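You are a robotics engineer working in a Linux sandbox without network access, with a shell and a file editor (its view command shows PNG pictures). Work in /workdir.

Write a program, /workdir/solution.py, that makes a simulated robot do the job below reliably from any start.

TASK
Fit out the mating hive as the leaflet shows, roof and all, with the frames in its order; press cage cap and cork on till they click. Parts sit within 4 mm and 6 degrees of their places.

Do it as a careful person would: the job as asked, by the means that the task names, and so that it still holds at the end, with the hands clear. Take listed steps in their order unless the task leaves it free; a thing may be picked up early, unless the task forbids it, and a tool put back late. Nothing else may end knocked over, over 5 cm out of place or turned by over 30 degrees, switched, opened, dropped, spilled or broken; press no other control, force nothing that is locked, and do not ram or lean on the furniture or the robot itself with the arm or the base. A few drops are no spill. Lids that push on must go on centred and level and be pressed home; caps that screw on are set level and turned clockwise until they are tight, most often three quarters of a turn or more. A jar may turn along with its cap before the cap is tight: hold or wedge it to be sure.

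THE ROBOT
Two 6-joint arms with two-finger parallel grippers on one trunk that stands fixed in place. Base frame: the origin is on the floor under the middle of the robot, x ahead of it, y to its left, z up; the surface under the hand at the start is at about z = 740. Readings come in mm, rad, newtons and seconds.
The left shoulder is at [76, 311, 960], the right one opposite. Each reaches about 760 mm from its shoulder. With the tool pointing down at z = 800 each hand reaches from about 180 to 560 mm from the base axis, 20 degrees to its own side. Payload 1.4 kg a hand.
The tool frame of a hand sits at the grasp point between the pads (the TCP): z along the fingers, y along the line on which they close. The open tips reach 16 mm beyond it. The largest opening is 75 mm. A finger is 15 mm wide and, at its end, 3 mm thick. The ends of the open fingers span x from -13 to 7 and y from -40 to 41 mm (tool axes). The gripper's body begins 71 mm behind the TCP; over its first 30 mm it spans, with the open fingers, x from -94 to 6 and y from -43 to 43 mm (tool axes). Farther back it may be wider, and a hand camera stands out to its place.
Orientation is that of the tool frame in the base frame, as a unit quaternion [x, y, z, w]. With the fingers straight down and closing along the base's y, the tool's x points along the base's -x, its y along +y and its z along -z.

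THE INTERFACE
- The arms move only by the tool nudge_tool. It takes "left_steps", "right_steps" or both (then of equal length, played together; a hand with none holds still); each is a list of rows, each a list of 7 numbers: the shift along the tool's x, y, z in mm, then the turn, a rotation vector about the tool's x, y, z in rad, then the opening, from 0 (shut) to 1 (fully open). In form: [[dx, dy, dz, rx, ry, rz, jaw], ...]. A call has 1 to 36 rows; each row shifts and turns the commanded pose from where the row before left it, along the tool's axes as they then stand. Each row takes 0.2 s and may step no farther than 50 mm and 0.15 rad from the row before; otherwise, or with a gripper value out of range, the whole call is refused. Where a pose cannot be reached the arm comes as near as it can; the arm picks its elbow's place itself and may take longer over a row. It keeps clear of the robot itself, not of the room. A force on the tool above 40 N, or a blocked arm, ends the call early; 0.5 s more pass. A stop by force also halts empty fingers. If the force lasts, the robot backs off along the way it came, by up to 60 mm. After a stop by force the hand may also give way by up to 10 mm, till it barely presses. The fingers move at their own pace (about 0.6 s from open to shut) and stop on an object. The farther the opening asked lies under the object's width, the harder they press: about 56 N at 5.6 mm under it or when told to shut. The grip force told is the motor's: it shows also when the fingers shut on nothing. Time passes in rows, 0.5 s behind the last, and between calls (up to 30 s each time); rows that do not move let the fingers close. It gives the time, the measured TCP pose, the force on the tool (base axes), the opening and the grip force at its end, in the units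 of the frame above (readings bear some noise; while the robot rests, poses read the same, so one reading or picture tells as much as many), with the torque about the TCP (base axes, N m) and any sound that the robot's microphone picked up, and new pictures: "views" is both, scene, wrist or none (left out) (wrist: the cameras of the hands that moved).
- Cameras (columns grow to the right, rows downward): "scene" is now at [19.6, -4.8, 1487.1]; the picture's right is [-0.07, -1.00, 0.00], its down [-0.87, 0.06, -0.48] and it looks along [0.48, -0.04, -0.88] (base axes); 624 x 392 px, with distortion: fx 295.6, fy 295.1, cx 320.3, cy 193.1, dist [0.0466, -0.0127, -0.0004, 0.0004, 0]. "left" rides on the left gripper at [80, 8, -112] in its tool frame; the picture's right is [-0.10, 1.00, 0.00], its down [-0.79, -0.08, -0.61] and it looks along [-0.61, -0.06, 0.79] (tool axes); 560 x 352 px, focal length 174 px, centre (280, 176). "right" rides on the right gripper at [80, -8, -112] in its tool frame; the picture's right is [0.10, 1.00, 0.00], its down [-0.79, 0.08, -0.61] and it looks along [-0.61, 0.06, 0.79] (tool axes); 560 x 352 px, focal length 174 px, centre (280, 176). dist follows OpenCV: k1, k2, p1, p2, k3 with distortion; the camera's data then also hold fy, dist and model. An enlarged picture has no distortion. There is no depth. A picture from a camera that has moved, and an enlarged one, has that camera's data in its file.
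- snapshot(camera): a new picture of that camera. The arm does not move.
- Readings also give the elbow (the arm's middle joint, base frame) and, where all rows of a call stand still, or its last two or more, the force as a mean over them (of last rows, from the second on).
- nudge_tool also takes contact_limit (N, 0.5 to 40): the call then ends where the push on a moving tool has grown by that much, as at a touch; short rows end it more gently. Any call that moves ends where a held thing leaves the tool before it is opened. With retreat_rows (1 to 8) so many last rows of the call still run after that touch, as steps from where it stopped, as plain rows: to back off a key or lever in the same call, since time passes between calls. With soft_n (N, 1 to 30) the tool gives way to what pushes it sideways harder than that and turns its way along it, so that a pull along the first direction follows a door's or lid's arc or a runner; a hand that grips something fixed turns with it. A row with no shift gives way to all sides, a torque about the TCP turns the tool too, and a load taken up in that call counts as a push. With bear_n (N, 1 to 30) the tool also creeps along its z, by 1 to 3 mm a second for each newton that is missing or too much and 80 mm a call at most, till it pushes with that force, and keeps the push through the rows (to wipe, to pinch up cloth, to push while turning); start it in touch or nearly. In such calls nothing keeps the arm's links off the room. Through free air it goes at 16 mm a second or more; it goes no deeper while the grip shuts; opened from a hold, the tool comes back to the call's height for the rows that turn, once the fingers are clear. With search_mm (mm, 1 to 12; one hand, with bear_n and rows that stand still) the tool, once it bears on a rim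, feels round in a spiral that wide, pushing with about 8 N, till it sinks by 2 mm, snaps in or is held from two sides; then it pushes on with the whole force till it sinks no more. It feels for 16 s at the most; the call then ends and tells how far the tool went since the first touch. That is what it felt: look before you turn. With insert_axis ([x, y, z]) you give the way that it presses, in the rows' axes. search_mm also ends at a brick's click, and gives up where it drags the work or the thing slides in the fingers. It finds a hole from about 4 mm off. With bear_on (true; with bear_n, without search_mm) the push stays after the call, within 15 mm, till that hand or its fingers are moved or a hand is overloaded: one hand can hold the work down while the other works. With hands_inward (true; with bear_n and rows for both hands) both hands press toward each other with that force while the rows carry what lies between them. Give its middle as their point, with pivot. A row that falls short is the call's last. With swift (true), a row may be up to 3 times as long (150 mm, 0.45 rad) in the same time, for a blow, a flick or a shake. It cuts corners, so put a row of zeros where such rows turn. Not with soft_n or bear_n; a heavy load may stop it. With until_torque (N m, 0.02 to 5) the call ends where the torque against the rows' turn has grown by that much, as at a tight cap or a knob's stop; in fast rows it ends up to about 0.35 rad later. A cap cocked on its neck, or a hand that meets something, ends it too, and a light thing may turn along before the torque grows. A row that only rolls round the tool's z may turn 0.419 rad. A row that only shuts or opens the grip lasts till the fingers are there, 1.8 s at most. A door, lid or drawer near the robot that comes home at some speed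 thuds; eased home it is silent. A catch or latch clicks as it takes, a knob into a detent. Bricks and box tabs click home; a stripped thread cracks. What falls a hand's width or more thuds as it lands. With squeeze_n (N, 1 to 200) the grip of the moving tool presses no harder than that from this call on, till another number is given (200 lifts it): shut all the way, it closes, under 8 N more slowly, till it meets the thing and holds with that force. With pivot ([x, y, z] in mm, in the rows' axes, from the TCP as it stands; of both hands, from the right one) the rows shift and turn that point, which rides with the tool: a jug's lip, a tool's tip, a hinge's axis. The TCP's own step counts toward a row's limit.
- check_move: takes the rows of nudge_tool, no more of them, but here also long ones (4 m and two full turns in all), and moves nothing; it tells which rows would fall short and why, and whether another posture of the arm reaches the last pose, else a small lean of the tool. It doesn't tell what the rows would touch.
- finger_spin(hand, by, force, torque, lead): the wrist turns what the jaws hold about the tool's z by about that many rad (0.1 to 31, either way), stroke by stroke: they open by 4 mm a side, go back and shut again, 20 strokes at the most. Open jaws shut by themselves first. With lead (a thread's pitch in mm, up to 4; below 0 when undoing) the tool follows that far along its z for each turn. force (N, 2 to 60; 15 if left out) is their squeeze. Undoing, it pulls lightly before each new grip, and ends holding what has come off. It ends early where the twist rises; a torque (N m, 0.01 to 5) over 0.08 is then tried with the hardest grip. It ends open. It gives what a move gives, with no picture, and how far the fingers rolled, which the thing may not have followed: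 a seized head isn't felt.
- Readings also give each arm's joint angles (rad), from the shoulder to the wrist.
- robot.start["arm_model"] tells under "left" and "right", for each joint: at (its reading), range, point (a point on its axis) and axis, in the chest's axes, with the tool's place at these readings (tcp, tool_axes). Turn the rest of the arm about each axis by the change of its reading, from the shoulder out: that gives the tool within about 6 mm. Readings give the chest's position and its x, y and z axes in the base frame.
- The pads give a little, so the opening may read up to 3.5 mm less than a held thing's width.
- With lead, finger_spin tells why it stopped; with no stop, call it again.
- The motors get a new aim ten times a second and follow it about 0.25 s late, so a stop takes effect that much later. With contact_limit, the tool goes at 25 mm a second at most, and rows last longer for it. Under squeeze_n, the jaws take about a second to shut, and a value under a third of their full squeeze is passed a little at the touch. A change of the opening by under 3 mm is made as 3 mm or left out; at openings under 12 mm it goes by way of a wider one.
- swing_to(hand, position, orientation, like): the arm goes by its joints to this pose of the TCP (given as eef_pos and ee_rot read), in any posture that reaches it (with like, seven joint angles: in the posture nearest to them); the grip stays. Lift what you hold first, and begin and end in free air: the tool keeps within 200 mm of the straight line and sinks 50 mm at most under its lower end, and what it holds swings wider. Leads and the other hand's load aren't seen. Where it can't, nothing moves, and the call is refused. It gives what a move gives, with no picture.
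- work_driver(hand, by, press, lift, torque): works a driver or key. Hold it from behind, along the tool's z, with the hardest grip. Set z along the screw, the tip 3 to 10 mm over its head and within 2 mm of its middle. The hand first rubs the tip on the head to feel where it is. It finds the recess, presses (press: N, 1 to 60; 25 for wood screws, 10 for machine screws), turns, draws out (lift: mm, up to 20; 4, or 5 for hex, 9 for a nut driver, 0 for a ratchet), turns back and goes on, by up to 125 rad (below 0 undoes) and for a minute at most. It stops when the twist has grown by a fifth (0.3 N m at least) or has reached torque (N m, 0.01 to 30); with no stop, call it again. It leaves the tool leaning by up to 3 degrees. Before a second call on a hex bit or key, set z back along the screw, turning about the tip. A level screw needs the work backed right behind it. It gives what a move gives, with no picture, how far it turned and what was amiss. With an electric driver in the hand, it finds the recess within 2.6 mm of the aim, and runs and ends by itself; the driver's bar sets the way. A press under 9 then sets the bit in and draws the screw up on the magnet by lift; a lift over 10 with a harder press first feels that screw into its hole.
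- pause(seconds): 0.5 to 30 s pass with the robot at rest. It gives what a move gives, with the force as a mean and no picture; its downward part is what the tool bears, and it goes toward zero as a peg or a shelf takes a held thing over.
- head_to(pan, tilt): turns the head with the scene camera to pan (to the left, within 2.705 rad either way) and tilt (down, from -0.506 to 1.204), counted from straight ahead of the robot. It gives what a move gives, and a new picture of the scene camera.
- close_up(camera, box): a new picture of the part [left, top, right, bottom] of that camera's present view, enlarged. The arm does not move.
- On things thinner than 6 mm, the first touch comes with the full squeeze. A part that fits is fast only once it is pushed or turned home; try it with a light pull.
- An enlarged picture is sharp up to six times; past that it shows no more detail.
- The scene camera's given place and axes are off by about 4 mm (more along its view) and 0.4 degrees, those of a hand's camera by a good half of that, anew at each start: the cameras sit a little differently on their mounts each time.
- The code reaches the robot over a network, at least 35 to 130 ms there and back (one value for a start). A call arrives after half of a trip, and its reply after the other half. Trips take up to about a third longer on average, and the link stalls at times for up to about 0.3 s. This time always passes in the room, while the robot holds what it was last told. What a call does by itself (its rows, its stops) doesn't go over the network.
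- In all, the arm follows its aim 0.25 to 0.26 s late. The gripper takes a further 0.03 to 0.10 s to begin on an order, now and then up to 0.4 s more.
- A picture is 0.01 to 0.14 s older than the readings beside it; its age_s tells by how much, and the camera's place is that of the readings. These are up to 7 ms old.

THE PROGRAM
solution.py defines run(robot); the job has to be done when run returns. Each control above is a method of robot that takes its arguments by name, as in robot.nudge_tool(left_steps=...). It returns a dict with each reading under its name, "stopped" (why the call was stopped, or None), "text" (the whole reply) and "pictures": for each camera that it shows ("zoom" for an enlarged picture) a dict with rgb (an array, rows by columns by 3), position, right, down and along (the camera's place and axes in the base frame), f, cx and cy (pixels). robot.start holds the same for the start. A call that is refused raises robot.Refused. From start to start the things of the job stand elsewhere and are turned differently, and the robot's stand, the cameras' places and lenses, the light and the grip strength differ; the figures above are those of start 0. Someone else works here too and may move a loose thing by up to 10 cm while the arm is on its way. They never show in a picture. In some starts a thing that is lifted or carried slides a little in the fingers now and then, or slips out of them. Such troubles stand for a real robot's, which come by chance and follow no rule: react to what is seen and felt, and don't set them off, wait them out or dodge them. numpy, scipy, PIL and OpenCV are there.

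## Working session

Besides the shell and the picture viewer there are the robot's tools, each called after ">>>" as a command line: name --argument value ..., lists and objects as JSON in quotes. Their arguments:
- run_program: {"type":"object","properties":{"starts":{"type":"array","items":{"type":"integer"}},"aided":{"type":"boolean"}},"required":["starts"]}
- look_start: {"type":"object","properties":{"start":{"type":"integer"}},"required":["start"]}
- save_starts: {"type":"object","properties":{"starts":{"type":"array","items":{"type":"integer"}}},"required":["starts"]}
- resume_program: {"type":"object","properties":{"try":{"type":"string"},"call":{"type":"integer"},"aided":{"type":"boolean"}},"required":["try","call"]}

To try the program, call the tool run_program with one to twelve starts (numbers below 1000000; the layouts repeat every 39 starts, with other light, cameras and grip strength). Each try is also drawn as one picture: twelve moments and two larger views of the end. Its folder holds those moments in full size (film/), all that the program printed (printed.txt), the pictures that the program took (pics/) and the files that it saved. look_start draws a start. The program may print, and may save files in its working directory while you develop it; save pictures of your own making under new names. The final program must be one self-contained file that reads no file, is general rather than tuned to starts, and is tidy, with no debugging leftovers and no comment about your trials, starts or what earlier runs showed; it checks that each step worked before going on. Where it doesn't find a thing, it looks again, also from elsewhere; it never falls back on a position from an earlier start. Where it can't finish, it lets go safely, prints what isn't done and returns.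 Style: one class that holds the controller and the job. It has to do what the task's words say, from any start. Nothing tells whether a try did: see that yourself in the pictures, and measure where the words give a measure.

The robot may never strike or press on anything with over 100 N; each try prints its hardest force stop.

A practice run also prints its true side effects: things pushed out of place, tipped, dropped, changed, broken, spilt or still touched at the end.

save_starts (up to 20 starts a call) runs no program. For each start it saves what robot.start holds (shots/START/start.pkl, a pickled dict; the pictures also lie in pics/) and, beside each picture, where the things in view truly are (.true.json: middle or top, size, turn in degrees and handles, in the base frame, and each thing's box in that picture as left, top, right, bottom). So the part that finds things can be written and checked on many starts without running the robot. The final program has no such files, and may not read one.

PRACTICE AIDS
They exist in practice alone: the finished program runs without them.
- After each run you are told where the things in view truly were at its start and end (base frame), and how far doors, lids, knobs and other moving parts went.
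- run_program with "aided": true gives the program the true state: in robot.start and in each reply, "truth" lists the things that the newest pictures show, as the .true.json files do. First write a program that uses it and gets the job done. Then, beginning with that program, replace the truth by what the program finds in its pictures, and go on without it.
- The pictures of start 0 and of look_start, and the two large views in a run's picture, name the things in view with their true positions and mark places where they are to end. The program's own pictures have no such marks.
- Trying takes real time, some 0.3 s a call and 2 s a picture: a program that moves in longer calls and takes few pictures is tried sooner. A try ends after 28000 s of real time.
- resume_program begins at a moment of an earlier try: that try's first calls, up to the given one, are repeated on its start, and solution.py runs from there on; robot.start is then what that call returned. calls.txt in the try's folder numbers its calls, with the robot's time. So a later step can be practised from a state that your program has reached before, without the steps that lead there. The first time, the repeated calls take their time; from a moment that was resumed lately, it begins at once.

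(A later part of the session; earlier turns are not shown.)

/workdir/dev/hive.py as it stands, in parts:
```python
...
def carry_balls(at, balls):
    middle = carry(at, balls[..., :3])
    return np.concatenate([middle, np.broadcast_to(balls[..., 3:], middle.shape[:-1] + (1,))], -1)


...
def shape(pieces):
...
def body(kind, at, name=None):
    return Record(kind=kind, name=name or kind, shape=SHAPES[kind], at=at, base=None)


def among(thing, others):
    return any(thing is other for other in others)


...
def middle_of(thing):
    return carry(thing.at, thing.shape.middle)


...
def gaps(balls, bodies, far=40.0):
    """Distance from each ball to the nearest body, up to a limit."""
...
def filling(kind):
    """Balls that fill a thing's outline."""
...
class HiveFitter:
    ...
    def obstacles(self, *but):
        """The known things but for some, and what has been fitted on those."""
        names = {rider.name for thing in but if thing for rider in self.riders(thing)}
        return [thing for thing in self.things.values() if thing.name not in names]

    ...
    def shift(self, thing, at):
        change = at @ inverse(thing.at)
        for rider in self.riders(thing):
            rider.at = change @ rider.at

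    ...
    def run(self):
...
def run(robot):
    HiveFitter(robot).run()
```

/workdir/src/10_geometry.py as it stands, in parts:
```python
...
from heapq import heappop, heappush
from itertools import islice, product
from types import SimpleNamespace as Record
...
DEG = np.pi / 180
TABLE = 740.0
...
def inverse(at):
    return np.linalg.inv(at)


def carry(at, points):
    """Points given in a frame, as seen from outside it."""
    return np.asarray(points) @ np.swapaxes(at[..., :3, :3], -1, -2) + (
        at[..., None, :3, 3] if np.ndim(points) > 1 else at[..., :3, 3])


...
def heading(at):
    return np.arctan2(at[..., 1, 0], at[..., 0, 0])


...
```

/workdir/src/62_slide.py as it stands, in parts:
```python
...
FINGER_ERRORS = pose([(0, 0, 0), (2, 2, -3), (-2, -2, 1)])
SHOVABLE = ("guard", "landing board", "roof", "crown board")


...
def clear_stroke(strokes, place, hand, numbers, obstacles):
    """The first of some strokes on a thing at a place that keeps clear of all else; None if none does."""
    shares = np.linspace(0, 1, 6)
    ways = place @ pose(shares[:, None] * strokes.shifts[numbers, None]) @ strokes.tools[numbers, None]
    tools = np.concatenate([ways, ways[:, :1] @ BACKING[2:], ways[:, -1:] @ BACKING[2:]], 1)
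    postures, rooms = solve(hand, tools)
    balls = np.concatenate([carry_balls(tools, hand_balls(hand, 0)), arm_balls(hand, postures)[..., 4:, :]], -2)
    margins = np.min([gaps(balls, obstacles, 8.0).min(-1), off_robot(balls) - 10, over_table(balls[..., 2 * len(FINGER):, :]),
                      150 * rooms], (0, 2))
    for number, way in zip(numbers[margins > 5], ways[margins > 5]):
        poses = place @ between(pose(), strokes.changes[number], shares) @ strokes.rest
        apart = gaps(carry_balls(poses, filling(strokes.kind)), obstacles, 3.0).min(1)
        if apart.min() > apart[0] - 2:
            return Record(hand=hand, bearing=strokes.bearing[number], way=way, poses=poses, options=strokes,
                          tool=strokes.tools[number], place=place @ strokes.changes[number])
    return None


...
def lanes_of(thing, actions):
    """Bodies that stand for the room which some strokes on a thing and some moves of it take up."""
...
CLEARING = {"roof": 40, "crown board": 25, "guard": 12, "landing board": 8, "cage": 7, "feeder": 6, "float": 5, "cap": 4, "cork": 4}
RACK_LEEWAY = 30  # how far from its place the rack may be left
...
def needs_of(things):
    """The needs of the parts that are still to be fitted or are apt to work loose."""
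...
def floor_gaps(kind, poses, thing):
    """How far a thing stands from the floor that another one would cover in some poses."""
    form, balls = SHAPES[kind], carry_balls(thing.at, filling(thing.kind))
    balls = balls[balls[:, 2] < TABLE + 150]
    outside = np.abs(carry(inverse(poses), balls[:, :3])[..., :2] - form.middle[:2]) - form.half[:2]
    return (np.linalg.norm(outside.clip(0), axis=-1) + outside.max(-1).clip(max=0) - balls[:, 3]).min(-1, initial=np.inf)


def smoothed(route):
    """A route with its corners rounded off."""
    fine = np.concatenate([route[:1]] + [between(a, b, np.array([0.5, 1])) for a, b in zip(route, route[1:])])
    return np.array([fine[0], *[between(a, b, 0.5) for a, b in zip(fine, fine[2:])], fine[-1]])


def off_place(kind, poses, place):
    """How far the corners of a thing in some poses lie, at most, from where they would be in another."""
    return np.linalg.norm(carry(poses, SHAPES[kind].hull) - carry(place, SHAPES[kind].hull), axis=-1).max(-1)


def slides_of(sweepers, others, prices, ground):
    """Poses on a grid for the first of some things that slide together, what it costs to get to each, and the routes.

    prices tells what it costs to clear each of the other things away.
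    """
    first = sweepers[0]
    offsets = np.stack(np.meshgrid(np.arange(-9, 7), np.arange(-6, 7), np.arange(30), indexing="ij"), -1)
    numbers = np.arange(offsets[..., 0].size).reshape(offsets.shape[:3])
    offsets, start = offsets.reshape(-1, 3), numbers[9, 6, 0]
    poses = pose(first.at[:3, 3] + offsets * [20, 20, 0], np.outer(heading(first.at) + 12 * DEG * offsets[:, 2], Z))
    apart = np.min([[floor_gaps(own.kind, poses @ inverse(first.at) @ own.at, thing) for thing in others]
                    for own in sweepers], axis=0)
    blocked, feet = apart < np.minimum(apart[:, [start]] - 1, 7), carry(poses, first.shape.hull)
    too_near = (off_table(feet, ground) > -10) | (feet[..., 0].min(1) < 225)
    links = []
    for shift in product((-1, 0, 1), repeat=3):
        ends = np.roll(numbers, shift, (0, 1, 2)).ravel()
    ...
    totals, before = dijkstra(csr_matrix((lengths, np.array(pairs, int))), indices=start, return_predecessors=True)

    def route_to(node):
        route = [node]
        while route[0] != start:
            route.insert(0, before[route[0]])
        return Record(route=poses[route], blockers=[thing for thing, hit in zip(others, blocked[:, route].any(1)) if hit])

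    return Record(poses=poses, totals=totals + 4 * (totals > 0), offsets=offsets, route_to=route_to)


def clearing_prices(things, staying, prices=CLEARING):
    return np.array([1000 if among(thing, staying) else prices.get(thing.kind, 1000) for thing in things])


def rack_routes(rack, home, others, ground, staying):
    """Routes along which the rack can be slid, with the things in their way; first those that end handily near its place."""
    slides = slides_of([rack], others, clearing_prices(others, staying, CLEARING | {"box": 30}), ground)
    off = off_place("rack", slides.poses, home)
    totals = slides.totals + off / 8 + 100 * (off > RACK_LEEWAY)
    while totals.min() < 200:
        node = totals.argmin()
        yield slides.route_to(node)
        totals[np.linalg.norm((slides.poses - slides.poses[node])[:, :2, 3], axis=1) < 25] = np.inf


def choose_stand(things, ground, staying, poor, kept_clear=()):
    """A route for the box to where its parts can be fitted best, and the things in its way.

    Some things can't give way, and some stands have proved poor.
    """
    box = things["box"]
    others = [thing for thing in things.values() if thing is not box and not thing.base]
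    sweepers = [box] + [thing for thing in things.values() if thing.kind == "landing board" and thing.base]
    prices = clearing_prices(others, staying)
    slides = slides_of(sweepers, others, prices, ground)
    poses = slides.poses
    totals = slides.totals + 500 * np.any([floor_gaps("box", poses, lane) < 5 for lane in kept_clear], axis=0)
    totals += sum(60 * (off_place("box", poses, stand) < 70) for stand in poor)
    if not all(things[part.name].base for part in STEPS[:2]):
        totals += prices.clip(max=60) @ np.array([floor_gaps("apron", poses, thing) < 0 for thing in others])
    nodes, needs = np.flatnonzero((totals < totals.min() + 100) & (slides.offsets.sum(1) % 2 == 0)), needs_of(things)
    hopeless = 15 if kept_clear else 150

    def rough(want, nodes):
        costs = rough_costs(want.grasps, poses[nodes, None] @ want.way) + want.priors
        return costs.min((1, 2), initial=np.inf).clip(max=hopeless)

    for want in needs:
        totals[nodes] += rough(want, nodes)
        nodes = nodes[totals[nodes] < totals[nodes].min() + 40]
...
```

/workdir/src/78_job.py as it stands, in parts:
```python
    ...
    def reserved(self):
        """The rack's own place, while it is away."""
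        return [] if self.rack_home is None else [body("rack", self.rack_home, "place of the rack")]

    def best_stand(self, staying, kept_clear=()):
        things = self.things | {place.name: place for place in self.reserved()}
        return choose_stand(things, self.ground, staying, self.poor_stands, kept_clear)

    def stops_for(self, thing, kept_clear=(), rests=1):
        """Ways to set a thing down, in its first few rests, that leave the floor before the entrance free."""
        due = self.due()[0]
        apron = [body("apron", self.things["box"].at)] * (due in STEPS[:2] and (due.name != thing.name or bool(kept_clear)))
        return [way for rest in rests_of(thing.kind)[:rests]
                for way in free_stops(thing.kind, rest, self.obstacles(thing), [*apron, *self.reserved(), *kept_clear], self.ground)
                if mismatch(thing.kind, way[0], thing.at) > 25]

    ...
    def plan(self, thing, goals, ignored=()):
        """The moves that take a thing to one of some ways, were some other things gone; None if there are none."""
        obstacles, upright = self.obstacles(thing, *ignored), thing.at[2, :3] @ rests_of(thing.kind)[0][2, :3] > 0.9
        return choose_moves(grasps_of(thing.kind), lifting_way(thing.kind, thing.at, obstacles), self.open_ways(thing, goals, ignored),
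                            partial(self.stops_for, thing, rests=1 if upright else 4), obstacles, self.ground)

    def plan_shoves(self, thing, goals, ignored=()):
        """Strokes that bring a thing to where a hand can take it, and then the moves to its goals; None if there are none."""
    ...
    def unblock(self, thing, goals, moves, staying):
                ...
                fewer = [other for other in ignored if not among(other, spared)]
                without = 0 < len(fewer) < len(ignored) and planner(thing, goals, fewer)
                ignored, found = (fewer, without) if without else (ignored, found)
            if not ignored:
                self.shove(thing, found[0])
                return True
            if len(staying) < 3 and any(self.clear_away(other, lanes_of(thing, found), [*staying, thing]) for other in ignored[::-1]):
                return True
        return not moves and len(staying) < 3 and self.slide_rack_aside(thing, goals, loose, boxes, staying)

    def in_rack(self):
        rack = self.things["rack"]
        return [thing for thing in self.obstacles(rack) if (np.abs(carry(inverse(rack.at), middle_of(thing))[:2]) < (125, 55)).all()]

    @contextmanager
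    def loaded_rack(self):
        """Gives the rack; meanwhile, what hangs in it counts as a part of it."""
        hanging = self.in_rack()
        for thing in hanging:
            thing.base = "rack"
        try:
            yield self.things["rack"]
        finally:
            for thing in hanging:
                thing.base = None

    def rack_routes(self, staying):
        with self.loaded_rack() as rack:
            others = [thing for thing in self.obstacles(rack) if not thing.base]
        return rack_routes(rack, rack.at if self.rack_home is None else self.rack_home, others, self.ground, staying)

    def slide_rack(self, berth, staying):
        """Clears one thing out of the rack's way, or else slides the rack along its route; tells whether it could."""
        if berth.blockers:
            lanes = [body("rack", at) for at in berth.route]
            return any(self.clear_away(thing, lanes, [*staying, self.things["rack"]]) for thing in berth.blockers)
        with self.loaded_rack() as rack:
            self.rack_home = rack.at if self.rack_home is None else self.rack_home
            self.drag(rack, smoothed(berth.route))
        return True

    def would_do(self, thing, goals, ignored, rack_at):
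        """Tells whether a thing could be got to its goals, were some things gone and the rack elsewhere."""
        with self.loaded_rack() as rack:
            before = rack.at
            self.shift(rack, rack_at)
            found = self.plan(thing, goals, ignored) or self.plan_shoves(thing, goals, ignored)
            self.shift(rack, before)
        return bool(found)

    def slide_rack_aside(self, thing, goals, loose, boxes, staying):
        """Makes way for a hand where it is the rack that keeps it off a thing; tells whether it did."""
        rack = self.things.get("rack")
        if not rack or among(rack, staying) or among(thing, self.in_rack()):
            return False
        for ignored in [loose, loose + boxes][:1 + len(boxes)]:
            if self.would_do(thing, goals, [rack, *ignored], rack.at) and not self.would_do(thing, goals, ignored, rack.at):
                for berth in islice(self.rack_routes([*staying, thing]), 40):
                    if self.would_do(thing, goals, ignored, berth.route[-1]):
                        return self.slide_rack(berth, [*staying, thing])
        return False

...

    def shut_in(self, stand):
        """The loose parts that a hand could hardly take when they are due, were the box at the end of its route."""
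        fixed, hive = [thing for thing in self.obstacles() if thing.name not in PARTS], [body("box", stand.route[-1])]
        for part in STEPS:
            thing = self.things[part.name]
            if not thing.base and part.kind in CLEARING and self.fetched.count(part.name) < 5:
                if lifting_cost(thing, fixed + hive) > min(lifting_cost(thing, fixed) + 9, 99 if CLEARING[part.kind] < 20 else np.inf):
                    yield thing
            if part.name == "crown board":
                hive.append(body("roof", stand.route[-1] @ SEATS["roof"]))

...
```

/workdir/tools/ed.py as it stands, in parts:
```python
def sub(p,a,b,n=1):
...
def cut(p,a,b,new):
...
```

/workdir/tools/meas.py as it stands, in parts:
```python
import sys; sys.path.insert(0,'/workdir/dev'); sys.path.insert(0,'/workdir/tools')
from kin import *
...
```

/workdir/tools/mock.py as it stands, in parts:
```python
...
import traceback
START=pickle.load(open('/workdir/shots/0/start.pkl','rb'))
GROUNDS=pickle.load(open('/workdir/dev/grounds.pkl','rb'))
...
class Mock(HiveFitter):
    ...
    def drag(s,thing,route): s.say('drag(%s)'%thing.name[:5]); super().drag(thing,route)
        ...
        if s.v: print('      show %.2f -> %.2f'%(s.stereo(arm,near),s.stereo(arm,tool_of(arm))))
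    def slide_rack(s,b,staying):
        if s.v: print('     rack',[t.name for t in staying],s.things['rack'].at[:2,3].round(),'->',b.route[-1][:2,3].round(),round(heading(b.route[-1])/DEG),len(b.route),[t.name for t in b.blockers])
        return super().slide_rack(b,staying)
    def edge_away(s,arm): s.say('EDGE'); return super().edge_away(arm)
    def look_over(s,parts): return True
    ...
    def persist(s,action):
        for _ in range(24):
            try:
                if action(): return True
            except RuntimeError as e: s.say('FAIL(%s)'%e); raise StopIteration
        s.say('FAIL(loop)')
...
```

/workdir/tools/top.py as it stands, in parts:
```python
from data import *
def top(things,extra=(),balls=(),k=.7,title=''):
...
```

```bash
cd /workdir; cat > /tmp/e1.py <<'E'
import sys; sys.path[:0]=['/workdir/tools','/workdir']
from ed import *
sub('62_slide.py','''    nodes, needs = np.flatnonzero((totals < totals.min() + 100) & (slides.offsets.sum(1) % 2 == 0)), needs_of(things)
''','''    nodes, needs = np.flatnonzero(slides.even & (totals < totals[slides.even].min() + 100)), needs_of(things)
''')
sub('62_slide.py','offsets=offsets, route_to','even=offsets.sum(1) % 2 == 0, route_to')
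sub('62_slide.py','''        apart = gaps(carry_balls(poses, filling(strokes.kind)), obstacles, 3.0).min(1)
        if apart.min() > apart[0] - 2:
''','''        overlaps = (1 - gaps(carry_balls(poses, filling(strokes.kind)), obstacles, 1.0)).sum(1)
        if overlaps.max() < overlaps[0] + 2:
''')
sub('62_slide.py','"roof", "crown board")\n','"roof", "crown board", "cage")\n')
E
python3 /tmp/e1.py; python3 build.py; cd tools; export OMP_NUM_THREADS=1; (python3 mock.py 11 5 >/tmp/o1 & python3 mock.py 16 1 > /tmp/o2; wait); grep -E "rack|sim" /tmp/o1 | cut -c1-570; grep -E "rack|sim" /tmp/o2 | cut -c1-570
```

```text
     rack ['cage'] [329. 307.] -> [369. 187.] -1 9 []
   drag(rack)
     rack ['cage'] [359. 277.] -> [379. 177.] -139 7 []
   drag(rack)
     rack ['cage'] [349. 227.] -> [389. 187.] -1 9 []
   drag(rack)
     rack ['cage'] [389. 237.] -> [369. 177.] -139 10 []
   drag(rack)
   FAIL(no hand can slide the rack)
11 172s sim244 looks27 <flo21> stop(landi,r4) <flo21> drag(box) stop(float,l8) drag(rack) drag(rack) stop(roof,r1) drag(rack) shove(guard,l40,-16) drag(rack) FAIL(no hand can slide the rack)
     rack ['guard'] [410. 253.] -> [390. 233.] -87 2 []
   drag(rack)
5 115s sim1113 looks117 stop(feede,r1) drag(rack) shove(guard,l80,-35) shove(guard,l60,-25) draw(guard,l40,0) shove(guard,l60,-39) drag(box) drag(box) stop(float,r3) stop(landi,l10) stop(landi,l2) lan:l17 stop(guard,l5) gua:l13 gua:r2 fou:l9 bro:l9 sec:l10 hon:l9 fee:r4 flo:r3 stop(crown,r1) cro:r1 cag:l6 stop(cork,r3) cor:r3 cap:r5 draw(roof,r120,0) shove(roof,r80,18) roo:r10
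     rack ['landing board'] [517. 153.] -> [457. 173.] -89 4 []
   drag(rack)
     rack ['landing board', 'guard'] [457. 173.] -> [497. 253.] -89 5 ['float']
     rack ['landing board', 'guard'] [457. 173.] -> [517. 273.] -89 6 []
   drag(rack)
     rack ['box'] [517. 273.] -> [517. 153.] -89 7 ['guard']
     rack ['box'] [517. 273.] -> [517. 153.] -89 7 []
   drag(rack)
     rack ['box', 'landing board'] [517. 173.] -> [457. 153.] -89 4 []
   drag(rack)
     rack ['box'] [457. 153.] -> [517. 153.] -89 4 []
   drag(rack)
16 286s sim1325 looks140 stop(float,l5) drag(rack) drag(box) stop(float,l5) drag(rack) draw(guard,l120,0) shove(cage,r40,-20) stop(cage,r17) stop(cap,r5) drag(box) stop(guard,l7) drag(rack) HIT(box -4 glide:1992<let_go:2410) drag(rack) stop(guard,l11) draw(landi,l100,-0) draw(landi,l120,-0) draw(landi,l40,-0) draw(landi,l20,-0) stop(landi,l19) lan:l11 drag(rack) stop(guard,l6) gua:l14 gua:r6 fou:l13 bro:l12 sec:l13 hon:l14 fee:r11 flo:l20 cro:r7 cag:r15 stop(cork,r3) cor:r3 cap:r8 draw(roof,r100,0) roo:r9
1 174s sim463 looks51 stop(float,l4) drag(box) draw(landi,r120,0) stop(cork,r3) drag(box) drag(box) drag(box) drag(box) drag(box) draw(cage,l40,0) drag(box) stop(cap,r9) stop(landi,r10) stop(landi,r7) lan:r6 FAIL(no hand can bring the guard to its place)
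```

```bash
cd /workdir; cat > /tmp/e1.py <<'E'
import sys; sys.path[:0]=['/workdir/tools','/workdir']
from ed import *
sub('62_slide.py','"roof", "crown board", "cage")\n','"roof", "crown board")\n')
sub('62_slide.py','''    totals = slides.totals + off / 8 + 100 * (off > RACK_LEEWAY)
''','''    totals = slides.totals + off / 8 + 100 * (off > RACK_LEEWAY) + 100 * np.abs(heading(slides.poses @ inverse(home)))
''')
sub('62_slide.py','np.arange(-6, 7), np.arange(30)','np.arange(-8, 9), np.arange(30)')
sub('62_slide.py','numbers[9, 6, 0]','numbers[9, 8, 0]')
sub('78_job.py','[*staying, thing]), 40)','[*staying, thing]), 70)')
E
python3 /tmp/e1.py; python3 build.py; cd tools; export OMP_NUM_THREADS=1; cat > d_.py <<'E'
from mock import *
from top import top
m=Mock(1,True); th=m.things['guard']
loose=[m.things[n] for n in ('cage','float','cap','cork','landing board')]; box=m.things['box']; rack=m.things['rack']
st=m.stops_for(th)
def show(r): return r and [(a.hand,bool(a.bearing),a.poses[-1][:2,3].round(),round(heading(a.poses[-1])/DEG)) if hasattr(a,'poses') else round(a.cost) for a in r]
ims=[]
for ign in (loose,loose+[box],loose+[box,rack]+m.in_rack(),loose+[rack]+m.in_rack()):
    r=m.plan_shoves(th,st,ign); print(len(ign),show(r))
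    if r:
        L=lanes_of(th,r); s=m.best_stand([th],L); print(s.route[-1][:2,3],len(s.route),[t.name for t in s.blockers],min(floor_gaps('box',s.route[-1:],l)[0] for l in L))
        ims.append(top(m.things.values(),[body('box',s.route[-1])],balls=np.concatenate([(lambda x:x[x[:,2]<TABLE+150])(carry_balls(l.at,filling(l.kind))) for l in L]),k=.42))
cv2.imwrite('/tmp/m.png',np.hstack(ims))
E
(python3 mock.py 11 >/tmp/o1 & python3 d_.py; wait); grep -E "rack|sim" /tmp/o1 | cut -c1-570
```

```text
5 None
6 [('right', False, array([708.,  73.]), 60), ('left', False, array([711.,  83.]), 56), ('left', True, array([711.,  43.]), 56), ('right', False, array([720.,  63.]), 47), ('left', True, array([683., -51.]), 47), ('right', False, array([669., -16.]), 17), 11]
[502.5   -3.84] 5 ['float'] -103.07789168190087
12 [('left', True, array([590.,  88.]), 78), ('left', False, array([573.,  53.]), 46), 11]
[502.5   -3.84] 5 ['float'] -102.4790719389159
11 None
     rack ['cage'] [329. 307.] -> [349. 167.] -97 8 ['box']
     rack ['cage'] [329. 307.] -> [349. 167.] -97 8 []
   drag(rack)
     rack ['cage'] [329. 197.] -> [329. 157.] -97 3 []
   drag(rack)
     rack ['cage'] [329. 187.] -> [349. 167.] -97 2 []
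   drag(rack)
     rack ['box'] [349. 167.] -> [329. 307.] -97 8 []
   drag(rack)
     rack ['cage'] [329. 307.] -> [349. 167.] -97 8 []
   drag(rack)
     rack ['box'] [349. 167.] -> [329. 307.] -97 8 []
   drag(rack)
     rack ['box', 'cage'] [329. 307.] -> [349. 167.] -97 8 []
   drag(rack)
     rack ['box'] [349. 167.] -> [329. 307.] -97 8 []
   drag(rack)
11 131s sim1398 looks148 <flo21> stop(landi,r4) <flo21> drag(box) stop(float,l8) drag(box) drag(rack) HIT(box -3 glide:1992<let_go:2410) stop(roof,r2) drag(rack) drag(rack) drag(box) drag(rack) lan:r13 gua:l13 gua:r2 stop(found,l2) fou:l8 stop(brood,l2) bro:r7 stop(secon,l2) sec:r4 stop(honey,l2) hon:r4 stop(feede,l1) fee:r3 stop(float,l2) flo:r3 drag(rack) cro:r4 drag(rack) drag(rack) stop(cage,l23) cag:l10 drag(rack) stop(cork,r14) cor:r3 cap:r21 roo:r3
```

View /tmp/m.png

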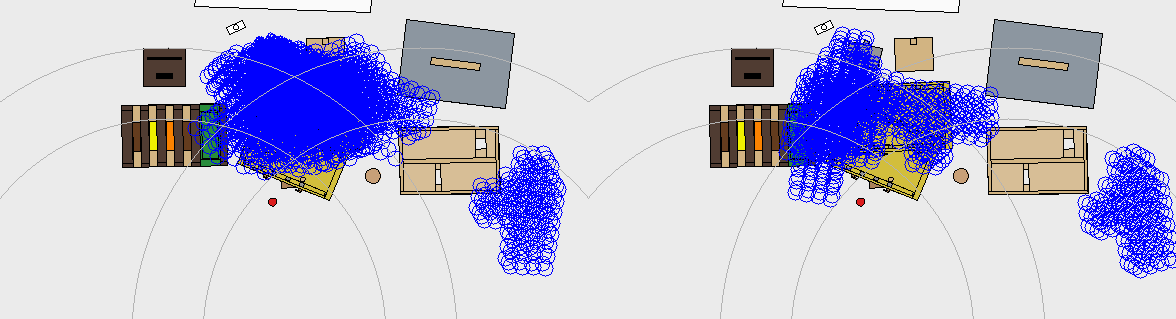

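```bash
cd /workdir; cat > /tmp/e1.py <<'E'
import sys; sys.path[:0]=['/workdir/tools','/workdir']
from ed import *
sub('62_slide.py','''    totals = slides.totals + 500 * np.any([floor_gaps("box", poses, lane) < 5 for lane in kept_clear], axis=0)
''','''    intrusion = np.max([5 - floor_gaps("box", poses, lane) for lane in kept_clear], axis=0, initial=0)
    totals = slides.totals + 200 * (intrusion > 0) + 2 * intrusion
''')
sub('62_slide.py','np.arange(-9, 7), np.arange(-8, 9)','np.arange(-13, 6), np.arange(-8, 9)')
sub('62_slide.py','numbers[9, 8, 0]','numbers[13, 8, 0]')
sub('78_job.py','self.fetched.count(part.name) < 5','self.fetched.count(part.name) < 12')
sub('79_run.py','for _ in range(24):','for _ in range(40):')
sub('/workdir/tools/mock.py','for _ in range(24):','for _ in range(40):')
E
python3 /tmp/e1.py; python3 build.py; cd tools; export OMP_NUM_THREADS=1; (python3 mock.py 11 >/tmp/o1 & timeout 560 python3 mock.py 1 > /tmp/o2; wait); grep -E "rack|sim" /tmp/o1 | cut -c1-570; grep -E "rack|sim" /tmp/o2 | cut -c1-670
```

```text
     rack ['cage'] [329. 307.] -> [349. 167.] -97 8 ['box']
     rack ['cage'] [329. 307.] -> [349. 167.] -97 8 []
   drag(rack)
     rack ['cage'] [329. 197.] -> [329. 157.] -97 3 []
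   drag(rack)
     rack ['cage'] [329. 187.] -> [349. 167.] -97 2 []
   drag(rack)
     rack ['box'] [349. 167.] -> [329. 307.] -97 8 []
   drag(rack)
     rack ['cage'] [329. 307.] -> [349. 167.] -97 8 []
   drag(rack)
     rack ['box'] [349. 167.] -> [329. 307.] -97 8 []
   drag(rack)
     rack ['box', 'cage'] [329. 307.] -> [349. 167.] -97 8 []
   drag(rack)
     rack ['box'] [349. 167.] -> [329. 307.] -97 8 []
   drag(rack)
11 130s sim1398 looks148 <flo21> stop(landi,r4) <flo21> drag(box) stop(float,l8) drag(box) drag(rack) HIT(box -3 glide:1993<let_go:2411) stop(roof,r2) drag(rack) drag(rack) drag(box) drag(rack) lan:r13 gua:l13 gua:r2 stop(found,l2) fou:l8 stop(brood,l2) bro:r7 stop(secon,l2) sec:r4 stop(honey,l2) hon:r4 stop(feede,l1) fee:r3 stop(float,l2) flo:r3 drag(rack) cro:r4 drag(rack) drag(rack) stop(cage,l23) cag:l10 drag(rack) stop(cork,r14) cor:r3 cap:r21 roo:r3
     rack ['cage'] [538. 286.] -> [518. 306.] -89 2 []
   drag(rack)
1 289s sim662 looks73 stop(float,l4) drag(box) draw(landi,r80,0) stop(landi,r10) drag(box) drag(rack) stop(cork,r4) drag(box) drag(box) drag(box) drag(box) drag(box) drag(box) drag(box) drag(box) drag(box) draw(cage,l80,0) stop(cage,l18) drag(box) stop(cap,r9) stop(landi,r7) lan:r6 FAIL(no hand can bring the guard to its place)
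```

```bash
cd /workdir/tools; export OMP_NUM_THREADS=1; cat > d_.py <<'E'
from mock import *
from top import top
class M(Mock):
    n=0
    def clear_away(s,thing,kept,staying):
        print('  '*len(staying),'clear',thing.name,[t.name for t in staying],flush=True)
        if thing.kind=='box':
            st=s.best_stand(staying,kept); print('        box',thing.at[:2,3].round(),round(heading(thing.at)/DEG),'->',st.route[-1][:2,3].round(),round(heading(st.route[-1])/DEG),[t.name for t in st.blockers],round(min(floor_gaps('box',st.route[-1:],l)[0] for l in kept)))
            s.n+=1; cv2.imwrite('/tmp/f/c%d.png'%s.n,top(s.things.values(),[body('box',st.route[-1])],balls=np.concatenate([(lambda x:x[x[:,2]<TABLE+150][::3])(carry_balls(l.at,filling(l.kind))) for l in kept]),k=.42,title=staying[-1].name))
            if s.n>7: raise StopIteration
        return super().clear_away(thing,kept,staying)
try: M(1,True).run()
except StopIteration: pass
im=[cv2.imread('/tmp/f/c%d.png'%k) for k in range(1,7)]
cv2.imwrite('/tmp/m.png',np.vstack([np.hstack(im[:2]),np.hstack(im[2:4]),np.hstack(im[4:])]))
E
python3 d_.py
```

```text
 clear float []
   stop(float,l4)
 clear landing board []
   clear box ['landing board']
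        box [582. -44.] -88 -> [522.  56.] 8 [] -9
   drag(box)
 clear landing board []
   draw(landi,r80,0)
 clear landing board []
   stop(landi,r10)
 clear guard []
   clear box ['guard']
        box [522.  56.] 8 -> [502.  -4.] -112 [] -103
   drag(box)
 clear guard []
   clear box ['guard']
        box [502.  -4.] -112 -> [502.  -4.] -112 [] -103
 clear cage []
     rack ['cage'] [538. 286.] -> [518. 306.] -89 2 []
   drag(rack)
 clear guard []
   clear box ['guard']
        box [502.  -4.] -112 -> [502.  -4.] -112 [] -103
 clear cage []
   clear box ['cage']
        box [502.  -4.] -112 -> [502. -84.] -112 ['cork'] 12
     clear cork ['cage', 'box']
   stop(cork,r4)
 clear guard []
   clear box ['guard']
        box [502.  -4.] -112 -> [502.  -4.] -112 [] -103
 clear cage []
   clear box ['cage']
        box [502.  -4.] -112 -> [502. -84.] -112 [] 12
   drag(box)
 clear guard []
   clear box ['guard']
        box [502. -84.] -112 -> [502.  -4.] -112 [] -103
   FAIL(generator raised StopIteration)
```

View /tmp/m.png

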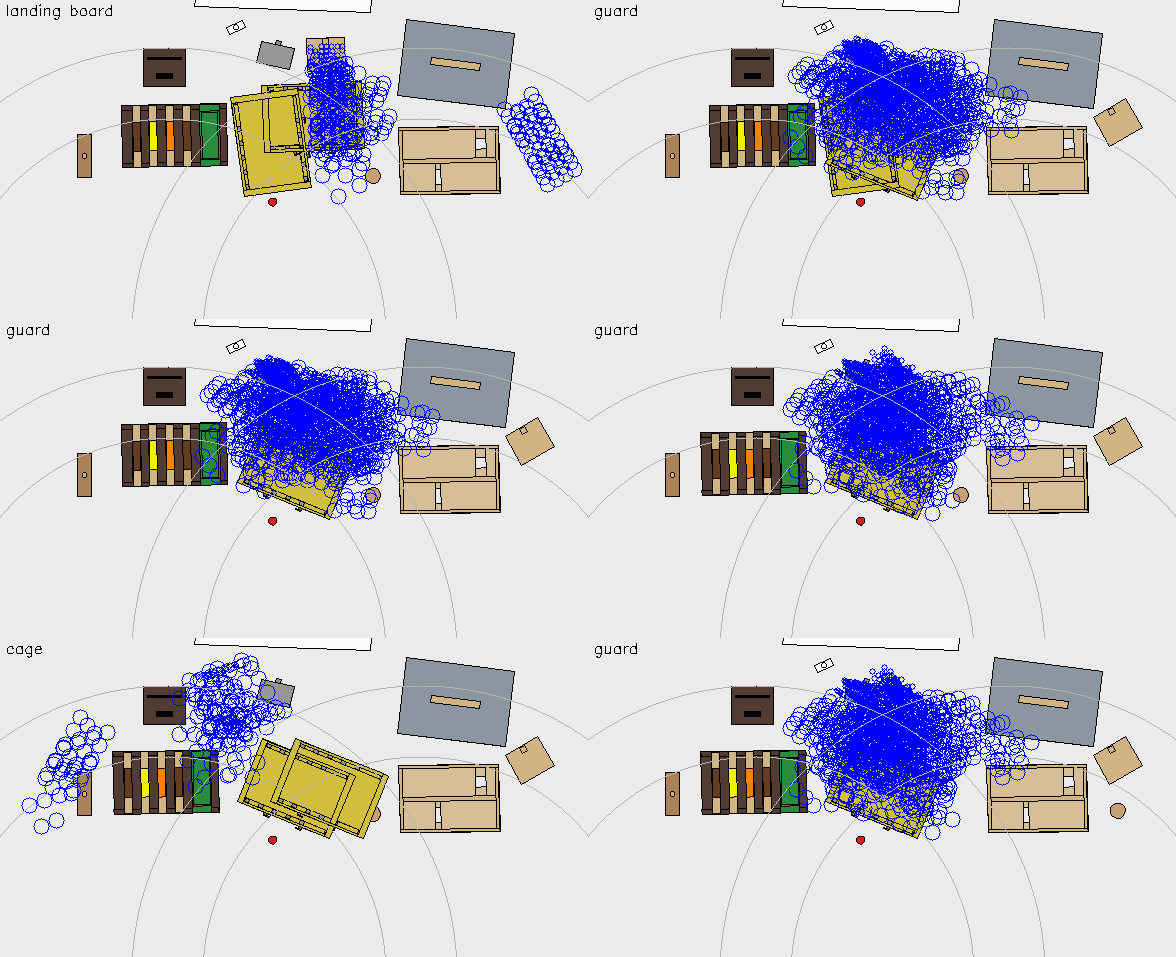

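```bash
cd /workdir; cat > /tmp/e1.py <<'E'
import sys; sys.path[:0]=['/workdir/tools','/workdir']
from ed import *
cut('62_slide.py','def slides_of(','    offsets = np.stack','''def slides_of(first, things, ground, staying):
    """Poses on a grid to which the box or the rack might be slid, what it costs to get to each, and the routes.

    Most other things can be cleared away at a price, unless they are staying.
    """
    others = [thing for thing in things if thing is not first and not thing.base]
    sweepers = [first] + [thing for thing in things if thing.kind == "landing board" and thing.base == first.name]
    prices = np.array([1000 if among(thing, staying) else (CLEARING | {"box": 30}).get(thing.kind, 1000) for thing in others])
''')
sub('62_slide.py','even=offsets.sum(1) % 2 == 0, route_to=route_to)','even=offsets.sum(1) % 2 == 0, route_to=route_to,\n                  others=others, prices=prices)')
cut('62_slide.py','def clearing_prices(','def choose_stand(','''def routes_near(thing, home, slides):
    """Routes for the box or the rack, with the things in their way; first those that end handily near a place."""
    off, turns = off_place(thing.kind, slides.poses, home), np.abs(heading(slides.poses @ inverse(home)))
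    totals = slides.totals + off / 8 + (thing.kind == "rack") * 100 * (turns + (off > RACK_LEEWAY))
    while totals.min() < 200:
        node = totals.argmin()
        yield slides.route_to(node)
        totals[off_place(thing.kind, slides.poses, slides.poses[node]) < 2 * thing.shape.half[2] - 69] = np.inf


''')
cut('62_slide.py','''    box = things["box"]
    others =''','''    intrusion =''','''    slides = slides_of(things["box"], things.values(), ground, staying)
    poses, others = slides.poses, slides.others
''')
sub('62_slide.py','totals += prices.clip(max=60)','totals += slides.prices.clip(max=60)')
sub('62_slide.py','200 * (intrusion > 0) + 2 * intrusion','500 * (intrusion > 0) - 300 * (intrusion < 25) * (intrusion > 0)')
sub('62_slide.py','np.arange(-13, 6), np.arange(-8, 9)','np.arange(-10, 6), np.arange(-9, 10)')
sub('62_slide.py','numbers[13, 8, 0]','numbers[10, 9, 0]')
cut('78_job.py','    def in_rack(self):','    def shut_in(','''    def in_rack(self):
        racks = [thing for thing in self.obstacles() if thing.kind == "rack"]
        return [thing for rack in racks for thing in self.obstacles(rack)
                if (np.abs(carry(inverse(rack.at), middle_of(thing))[:2]) < (125, 55)).all()]

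    @contextmanager
    def loaded_rack(self):
        """Lets what hangs in the rack count as a part of it for a while."""
        hanging = self.in_rack()
        for thing in hanging:
            thing.base = "rack"
        try:
            yield
        finally:
            for thing in hanging:
                thing.base = None

    def routes_for(self, thing, staying):
        away = thing.kind == "rack" and self.rack_home is not None
        with self.loaded_rack():
            slides = slides_of(thing, self.obstacles() + self.reserved() * (not away), self.ground, staying)
        return routes_near(thing, self.rack_home if away else thing.at, slides)

    def slide(self, thing, berth, staying):
        """Clears one thing out of the way of the box or the rack, or else slides that along its route; tells whether it could."""
        if berth.blockers:
            lanes = [body(thing.kind, at) for at in berth.route]
            return any(self.clear_away(other, lanes, [*staying, thing]) for other in berth.blockers)
        if thing.kind == "rack" and self.rack_home is None:
            self.rack_home = thing.at
        with self.loaded_rack():
            self.drag(thing, smoothed(berth.route))
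        return True

    def would_do(self, thing, goals, ignored, other, at):
        """Tells whether a thing could be got to its goals, were some things gone and another one elsewhere."""
        with self.loaded_rack():
            before = other.at
            self.shift(other, at)
            goals = [at @ inverse(before) @ way for way in goals] if other.kind == "box" and len(goals) == 1 else goals
            found = self.plan(thing, goals, ignored) or self.plan_shoves(thing, goals, ignored)
            self.shift(other, before)
        return bool(found)

    def slide_aside(self, thing, goals, loose, staying):
        """Makes way for a hand where the rack or the open box keeps it off a thing; tells whether it did."""
        heavy = [self.things[name] for name in ("rack", "box")[:2 - bool(self.things["crown board"].base)] if name in self.things]
        heavy = [other for other in heavy if not among(other, staying) and not among(thing, self.in_rack())]
        for other, ignored in [(other, loose) for other in heavy] + [(one, [two, *loose]) for two, one in permutations(heavy, 2)]:
            trial = partial(self.would_do, thing, goals)
            if trial([other, *ignored], other, other.at) and not trial(ignored, other, other.at):
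                for berth in islice(self.routes_for(other, [*staying, thing]), 70):
                    if trial(ignored, other, berth.route[-1]):
                        return self.slide(other, berth, [*staying, thing])
        return False

    def rack_is_back(self):
        return self.rack_home is None or off_place("rack", self.things["rack"].at, self.rack_home) < RACK_LEEWAY + 5

    def put_rack_back(self):
        """Takes the rack a step toward its place; tells whether there is no more to be done about it."""
        if self.rack_is_back():
            return True
        rack, staying = self.things["rack"], [self.things["box"]]
        berth = next(self.routes_for(rack, staying))
        return off_place("rack", berth.route[-1], self.rack_home) > RACK_LEEWAY or not self.slide(rack, berth, staying)

''')
sub('78_job.py','self.slide_rack_aside(thing, goals, loose, boxes, staying)','self.slide_aside(thing, goals, loose, staying)')
sub('10_geometry.py','islice, product','islice, permutations, product')
cut('/workdir/tools/mock.py','    def slide_rack(s,b,staying):','    def edge_away','''    def slide(s,th,b,staying):
        if s.v: print('     slide',th.name,[t.name for t in staying],th.at[:2,3].round(),'->',b.route[-1][:2,3].round(),round(heading(b.route[-1])/DEG),len(b.route),[t.name for t in b.blockers],flush=True)
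        return super().slide(th,b,staying)
''')
E
python3 /tmp/e1.py; python3 build.py; cd tools; export OMP_NUM_THREADS=1; (timeout 560 python3 mock.py 11 16 >/tmp/o1 & timeout 560 python3 mock.py 1 > /tmp/o2; wait); grep -E "slide|sim" /tmp/o1 | cut -c1-570; grep -v show /tmp/o2 | cut -c1-670
```

```text
     slide rack ['cage'] [329. 307.] -> [349. 167.] -97 8 ['box']
     slide rack ['cage'] [329. 307.] -> [349. 167.] -97 8 []
     slide rack ['cage'] [329. 197.] -> [329. 157.] -97 3 []
     slide rack ['cage'] [329. 187.] -> [349. 167.] -97 2 []
     slide rack ['box'] [349. 167.] -> [329. 307.] -97 8 []
     slide rack ['cage'] [329. 307.] -> [349. 167.] -97 8 []
     slide rack ['box'] [349. 167.] -> [329. 307.] -97 8 []
     slide rack ['box', 'cage'] [329. 307.] -> [349. 167.] -97 8 []
     slide rack ['box'] [349. 167.] -> [329. 307.] -97 8 []
11 136s sim1398 looks148 <flo21> stop(landi,r4) <flo21> drag(box) stop(float,l8) drag(box) drag(rack) HIT(box -3 glide:1987<let_go:2405) stop(roof,r2) drag(rack) drag(rack) drag(box) drag(rack) lan:r13 gua:l13 gua:r2 stop(found,l2) fou:l8 stop(brood,l2) bro:r7 stop(secon,l2) sec:r4 stop(honey,l2) hon:r4 stop(feede,l1) fee:r3 stop(float,l2) flo:r3 drag(rack) cro:r4 drag(rack) drag(rack) stop(cage,l23) cag:l10 drag(rack) stop(cork,r14) cor:r3 cap:r21 roo:r3
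     slide rack ['landing board'] [517. 153.] -> [457. 173.] -89 4 []
     slide rack ['landing board', 'guard'] [457. 173.] -> [497. 253.] -89 5 ['float']
     slide rack ['landing board', 'guard'] [457. 173.] -> [517. 273.] -89 6 []
     slide rack ['box'] [517. 273.] -> [517. 153.] -89 7 ['landing board', 'guard']
     slide rack ['box'] [517. 273.] -> [517. 153.] -89 7 ['guard']
     slide rack ['box'] [517. 273.] -> [517. 153.] -89 7 []
     slide rack ['box', 'guard'] [517. 173.] -> [457. 153.] -89 4 []
     slide rack ['box'] [457. 153.] -> [517. 153.] -89 4 []
16 335s sim1419 looks153 stop(float,l5) drag(rack) stop(crown,r2) draw(roof,r100,0) drag(box) stop(float,l5) drag(rack) draw(guard,l120,0) draw(landi,l40,-0) draw(landi,l20,-0) draw(landi,l40,-0) draw(landi,l40,-0) draw(cage,r20,-0) stop(cage,r27) stop(cap,r4) drag(box) stop(landi,l15) stop(guard,l7) drag(rack) HIT(box -4 glide:1987<let_go:2405) stop(landi,l12) stop(landi,l3) lan:l11 drag(rack) stop(guard,l10) gua:l15 gua:r6 drag(rack) fou:l13 bro:l12 sec:l13 hon:l14 fee:r11 flo:l20 stop(cork,r4) shove(crown,r120,-20) cro:r4 cag:r10 cor:r7 cap:r7 draw(roof,r40,-0)
   stop(float,l4)
   drag(box)
   draw(landi,r80,0)
   stop(landi,r10)
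   drag(box)
     slide box ['cage'] [502.  -4.] -> [582. -84.] -100 5 []
   drag(box)
   drag(box)
     slide box ['guard'] [502. -24.] -> [ 522. -144.] 164 8 ['cork']
   stop(cork,r4)
     slide box ['guard'] [502. -24.] -> [ 562. -144.] 176 7 []
   drag(box)
   drag(box)
     slide box ['cage'] [502.  -4.] -> [522. -64.] -136 4 []
   drag(box)
   drag(box)
     slide box ['cage'] [502.  -4.] -> [522. -64.] -136 4 []
   drag(box)
   drag(box)
     slide box ['cage'] [502.  -4.] -> [522. -64.] -136 4 []
   drag(box)
   drag(box)
     slide box ['cage'] [502.  -4.] -> [522. -64.] -136 4 []
   drag(box)
     slide rack ['cage'] [538. 286.] -> [518. 306.] -89 2 []
   drag(rack)
   draw(cage,l80,0)
   stop(cage,l18)
   drag(box)
   stop(cap,r9)
   stop(landi,r7)
   lan:r6
   FAIL(no hand can bring the guard to its place)
1 557s sim719 looks80 stop(float,l4) drag(box) draw(landi,r80,0) stop(landi,r10) drag(box) drag(box) drag(box) stop(cork,r4) drag(box) drag(box) drag(box) drag(box) drag(box) drag(box) drag(box) drag(box) drag(box) drag(rack) draw(cage,l80,0) stop(cage,l18) drag(box) stop(cap,r9) stop(landi,r7) lan:r6 FAIL(no hand can bring the guard to its place)
```

```bash
cd /workdir; cat > /tmp/e1.py <<'E'
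import sys; sys.path[:0]=['/workdir/tools','/workdir']
from ed import *
sub('62_slide.py','''    intrusion = np.max([5 - floor_gaps("box", poses, lane) for lane in kept_clear], axis=0, initial=0)
    totals = slides.totals + 500 * (intrusion > 0) - 300 * (intrusion < 25) * (intrusion > 0)
''','''    intruding = np.any([floor_gaps("box", poses, lane) < 5 for lane in kept_clear], axis=0)
    totals = slides.totals + 2000 * intruding * (slides.totals > 0) + 500 * intruding
''')
sub('62_slide.py','< 2 * thing.shape.half[2] - 69] = np.inf','< (25 if thing.kind == "rack" else 65)] = np.inf')
E
python3 /tmp/e1.py; python3 build.py; cd tools; export OMP_NUM_THREADS=1; (timeout 570 python3 mock.py 16 >/tmp/o1 & timeout 570 python3 mock.py 1 > /tmp/o2; wait); grep -E "slide|sim" /tmp/o1 | cut -c1-770; grep -v show /tmp/o2 | cut -c1-670
```

```text
     slide rack ['landing board'] [517. 153.] -> [457. 173.] -89 4 []
     slide rack ['box'] [457. 173.] -> [517. 153.] -89 4 []
16 237s sim1457 looks156 stop(float,l5) drag(rack) stop(crown,r3) drag(box) draw(landi,l20,-0) draw(landi,l20,-0) draw(landi,l40,-0) draw(landi,l60,-0) draw(landi,r100,-0) stop(landi,r10) stop(guard,r8) stop(guard,r17) draw(cage,r20,-0) stop(cage,r20) stop(cap,r7) drag(box) drag(rack) HIT(box -1 glide:1987<let_go:2405) stop(landi,r3) lan:r7 stop(guard,r16) gua:r21 gua:r6 fou:l13 bro:l12 sec:l13 hon:l14 fee:r11 stop(float,l2) flo:l17 draw(cage,l20,-0) stop(crown,r3) stop(crown,r3) cro:r3 stop(cage,l21) cag:l15 stop(cork,r3) cor:r3 cap:r11 draw(roof,r100,0) roo:r9
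   stop(float,l4)
     slide box ['landing board'] [582. -44.] -> [502. -44.] -112 5 []
   drag(box)
   draw(landi,r120,0)
     slide box ['guard'] [502. -44.] -> [ 502. -164.] -112 7 ['crown board', 'cork']
   stop(crown,r2)
     slide box ['guard'] [502. -44.] -> [ 502. -164.] -112 7 ['cork']
   stop(cork,r3)
     slide box ['guard'] [502. -44.] -> [ 502. -204.] -112 9 ['cork']
   stop(cork,r2)
     slide box ['guard'] [502. -44.] -> [ 502. -204.] -112 9 []
   drag(box)
   stop(crown,r4)
   stop(cork,r8)
   stop(cap,l9)
   drag(box)
   stop(cap,l3)
     slide box ['guard'] [522. -24.] -> [ 522. -164.] -16 8 ['landing board']
   stop(landi,r10)
     slide box ['guard'] [522. -24.] -> [ 522. -204.] 44 10 []
   drag(box)
   shove(guard,l40,6)
   draw(guard,l120,-0)
   draw(guard,l120,-0)
   shove(guard,r100,-59)
   stop(cork,r2)
   stop(cork,r2)
   stop(cork,r2)
   stop(cork,r2)
   stop(guard,r12)
     slide rack ['cage'] [538. 286.] -> [518. 306.] -89 2 ['cap']
   stop(cap,l3)
   stop(cap,l3)
     slide rack ['cage'] [538. 286.] -> [518. 306.] -89 2 ['cap']
   stop(cap,l3)
   stop(cap,l3)
     slide rack ['cage'] [538. 286.] -> [518. 306.] -89 2 ['cap']
   stop(cap,l3)
   stop(cap,l3)
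     slide rack ['cage'] [538. 286.] -> [518. 306.] -89 2 ['cap']
   stop(cap,l3)
   stop(cap,l3)
     slide rack ['cage'] [538. 286.] -> [518. 306.] -89 2 ['cap']
   stop(cap,l3)
   stop(cap,l3)
     slide rack ['cage'] [538. 286.] -> [518. 306.] -89 2 ['cap']
   stop(cap,l3)
   stop(cap,l3)
     slide rack ['cage'] [538. 286.] -> [518. 306.] -89 2 ['cap']
   stop(cap,l3)
   stop(cap,l3)
     slide rack ['cage'] [538. 286.] -> [518. 306.] -89 2 ['cap']
   stop(cap,l3)
   stop(cap,l3)
     slide rack ['cage'] [538. 286.] -> [518. 306.] -89 2 ['cap']
   stop(cap,l3)
   FAIL(loop)
Not fitted: landing board, guard, foundation frame, brood frame, second brood frame, honey frame, feeder, float, crown board, cage, cork, cap, roof.
1 473s sim1282 looks148 stop(float,l4) drag(box) draw(landi,r120,0) stop(crown,r2) stop(cork,r3) stop(cork,r2) drag(box) stop(crown,r4) stop(cork,r8) stop(cap,l9) drag(box) stop(cap,l3) stop(landi,r10) drag(box) shove(guard,l40,6) draw(guard,l120,-0) draw(guard,l120,-0) shove(guard,r100,-59) <gua28> stop(cork,r2) stop(cork,r2) <gua28> stop(cork,r2) stop(cork,r2) stop(guard,r12) stop(cap,l3) stop(cap,l3) stop(cap,l3) stop(cap,l3) stop(cap,l3) stop(cap,l3) stop(cap,l3) stop(cap,l3) stop(cap,l3) stop(cap,l3) stop(cap,l3) stop(cap,l3) stop(cap,l3) stop(cap,l3) stop(cap,l3) stop(cap,l3) stop(cap,l3) FAIL(loop)
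```

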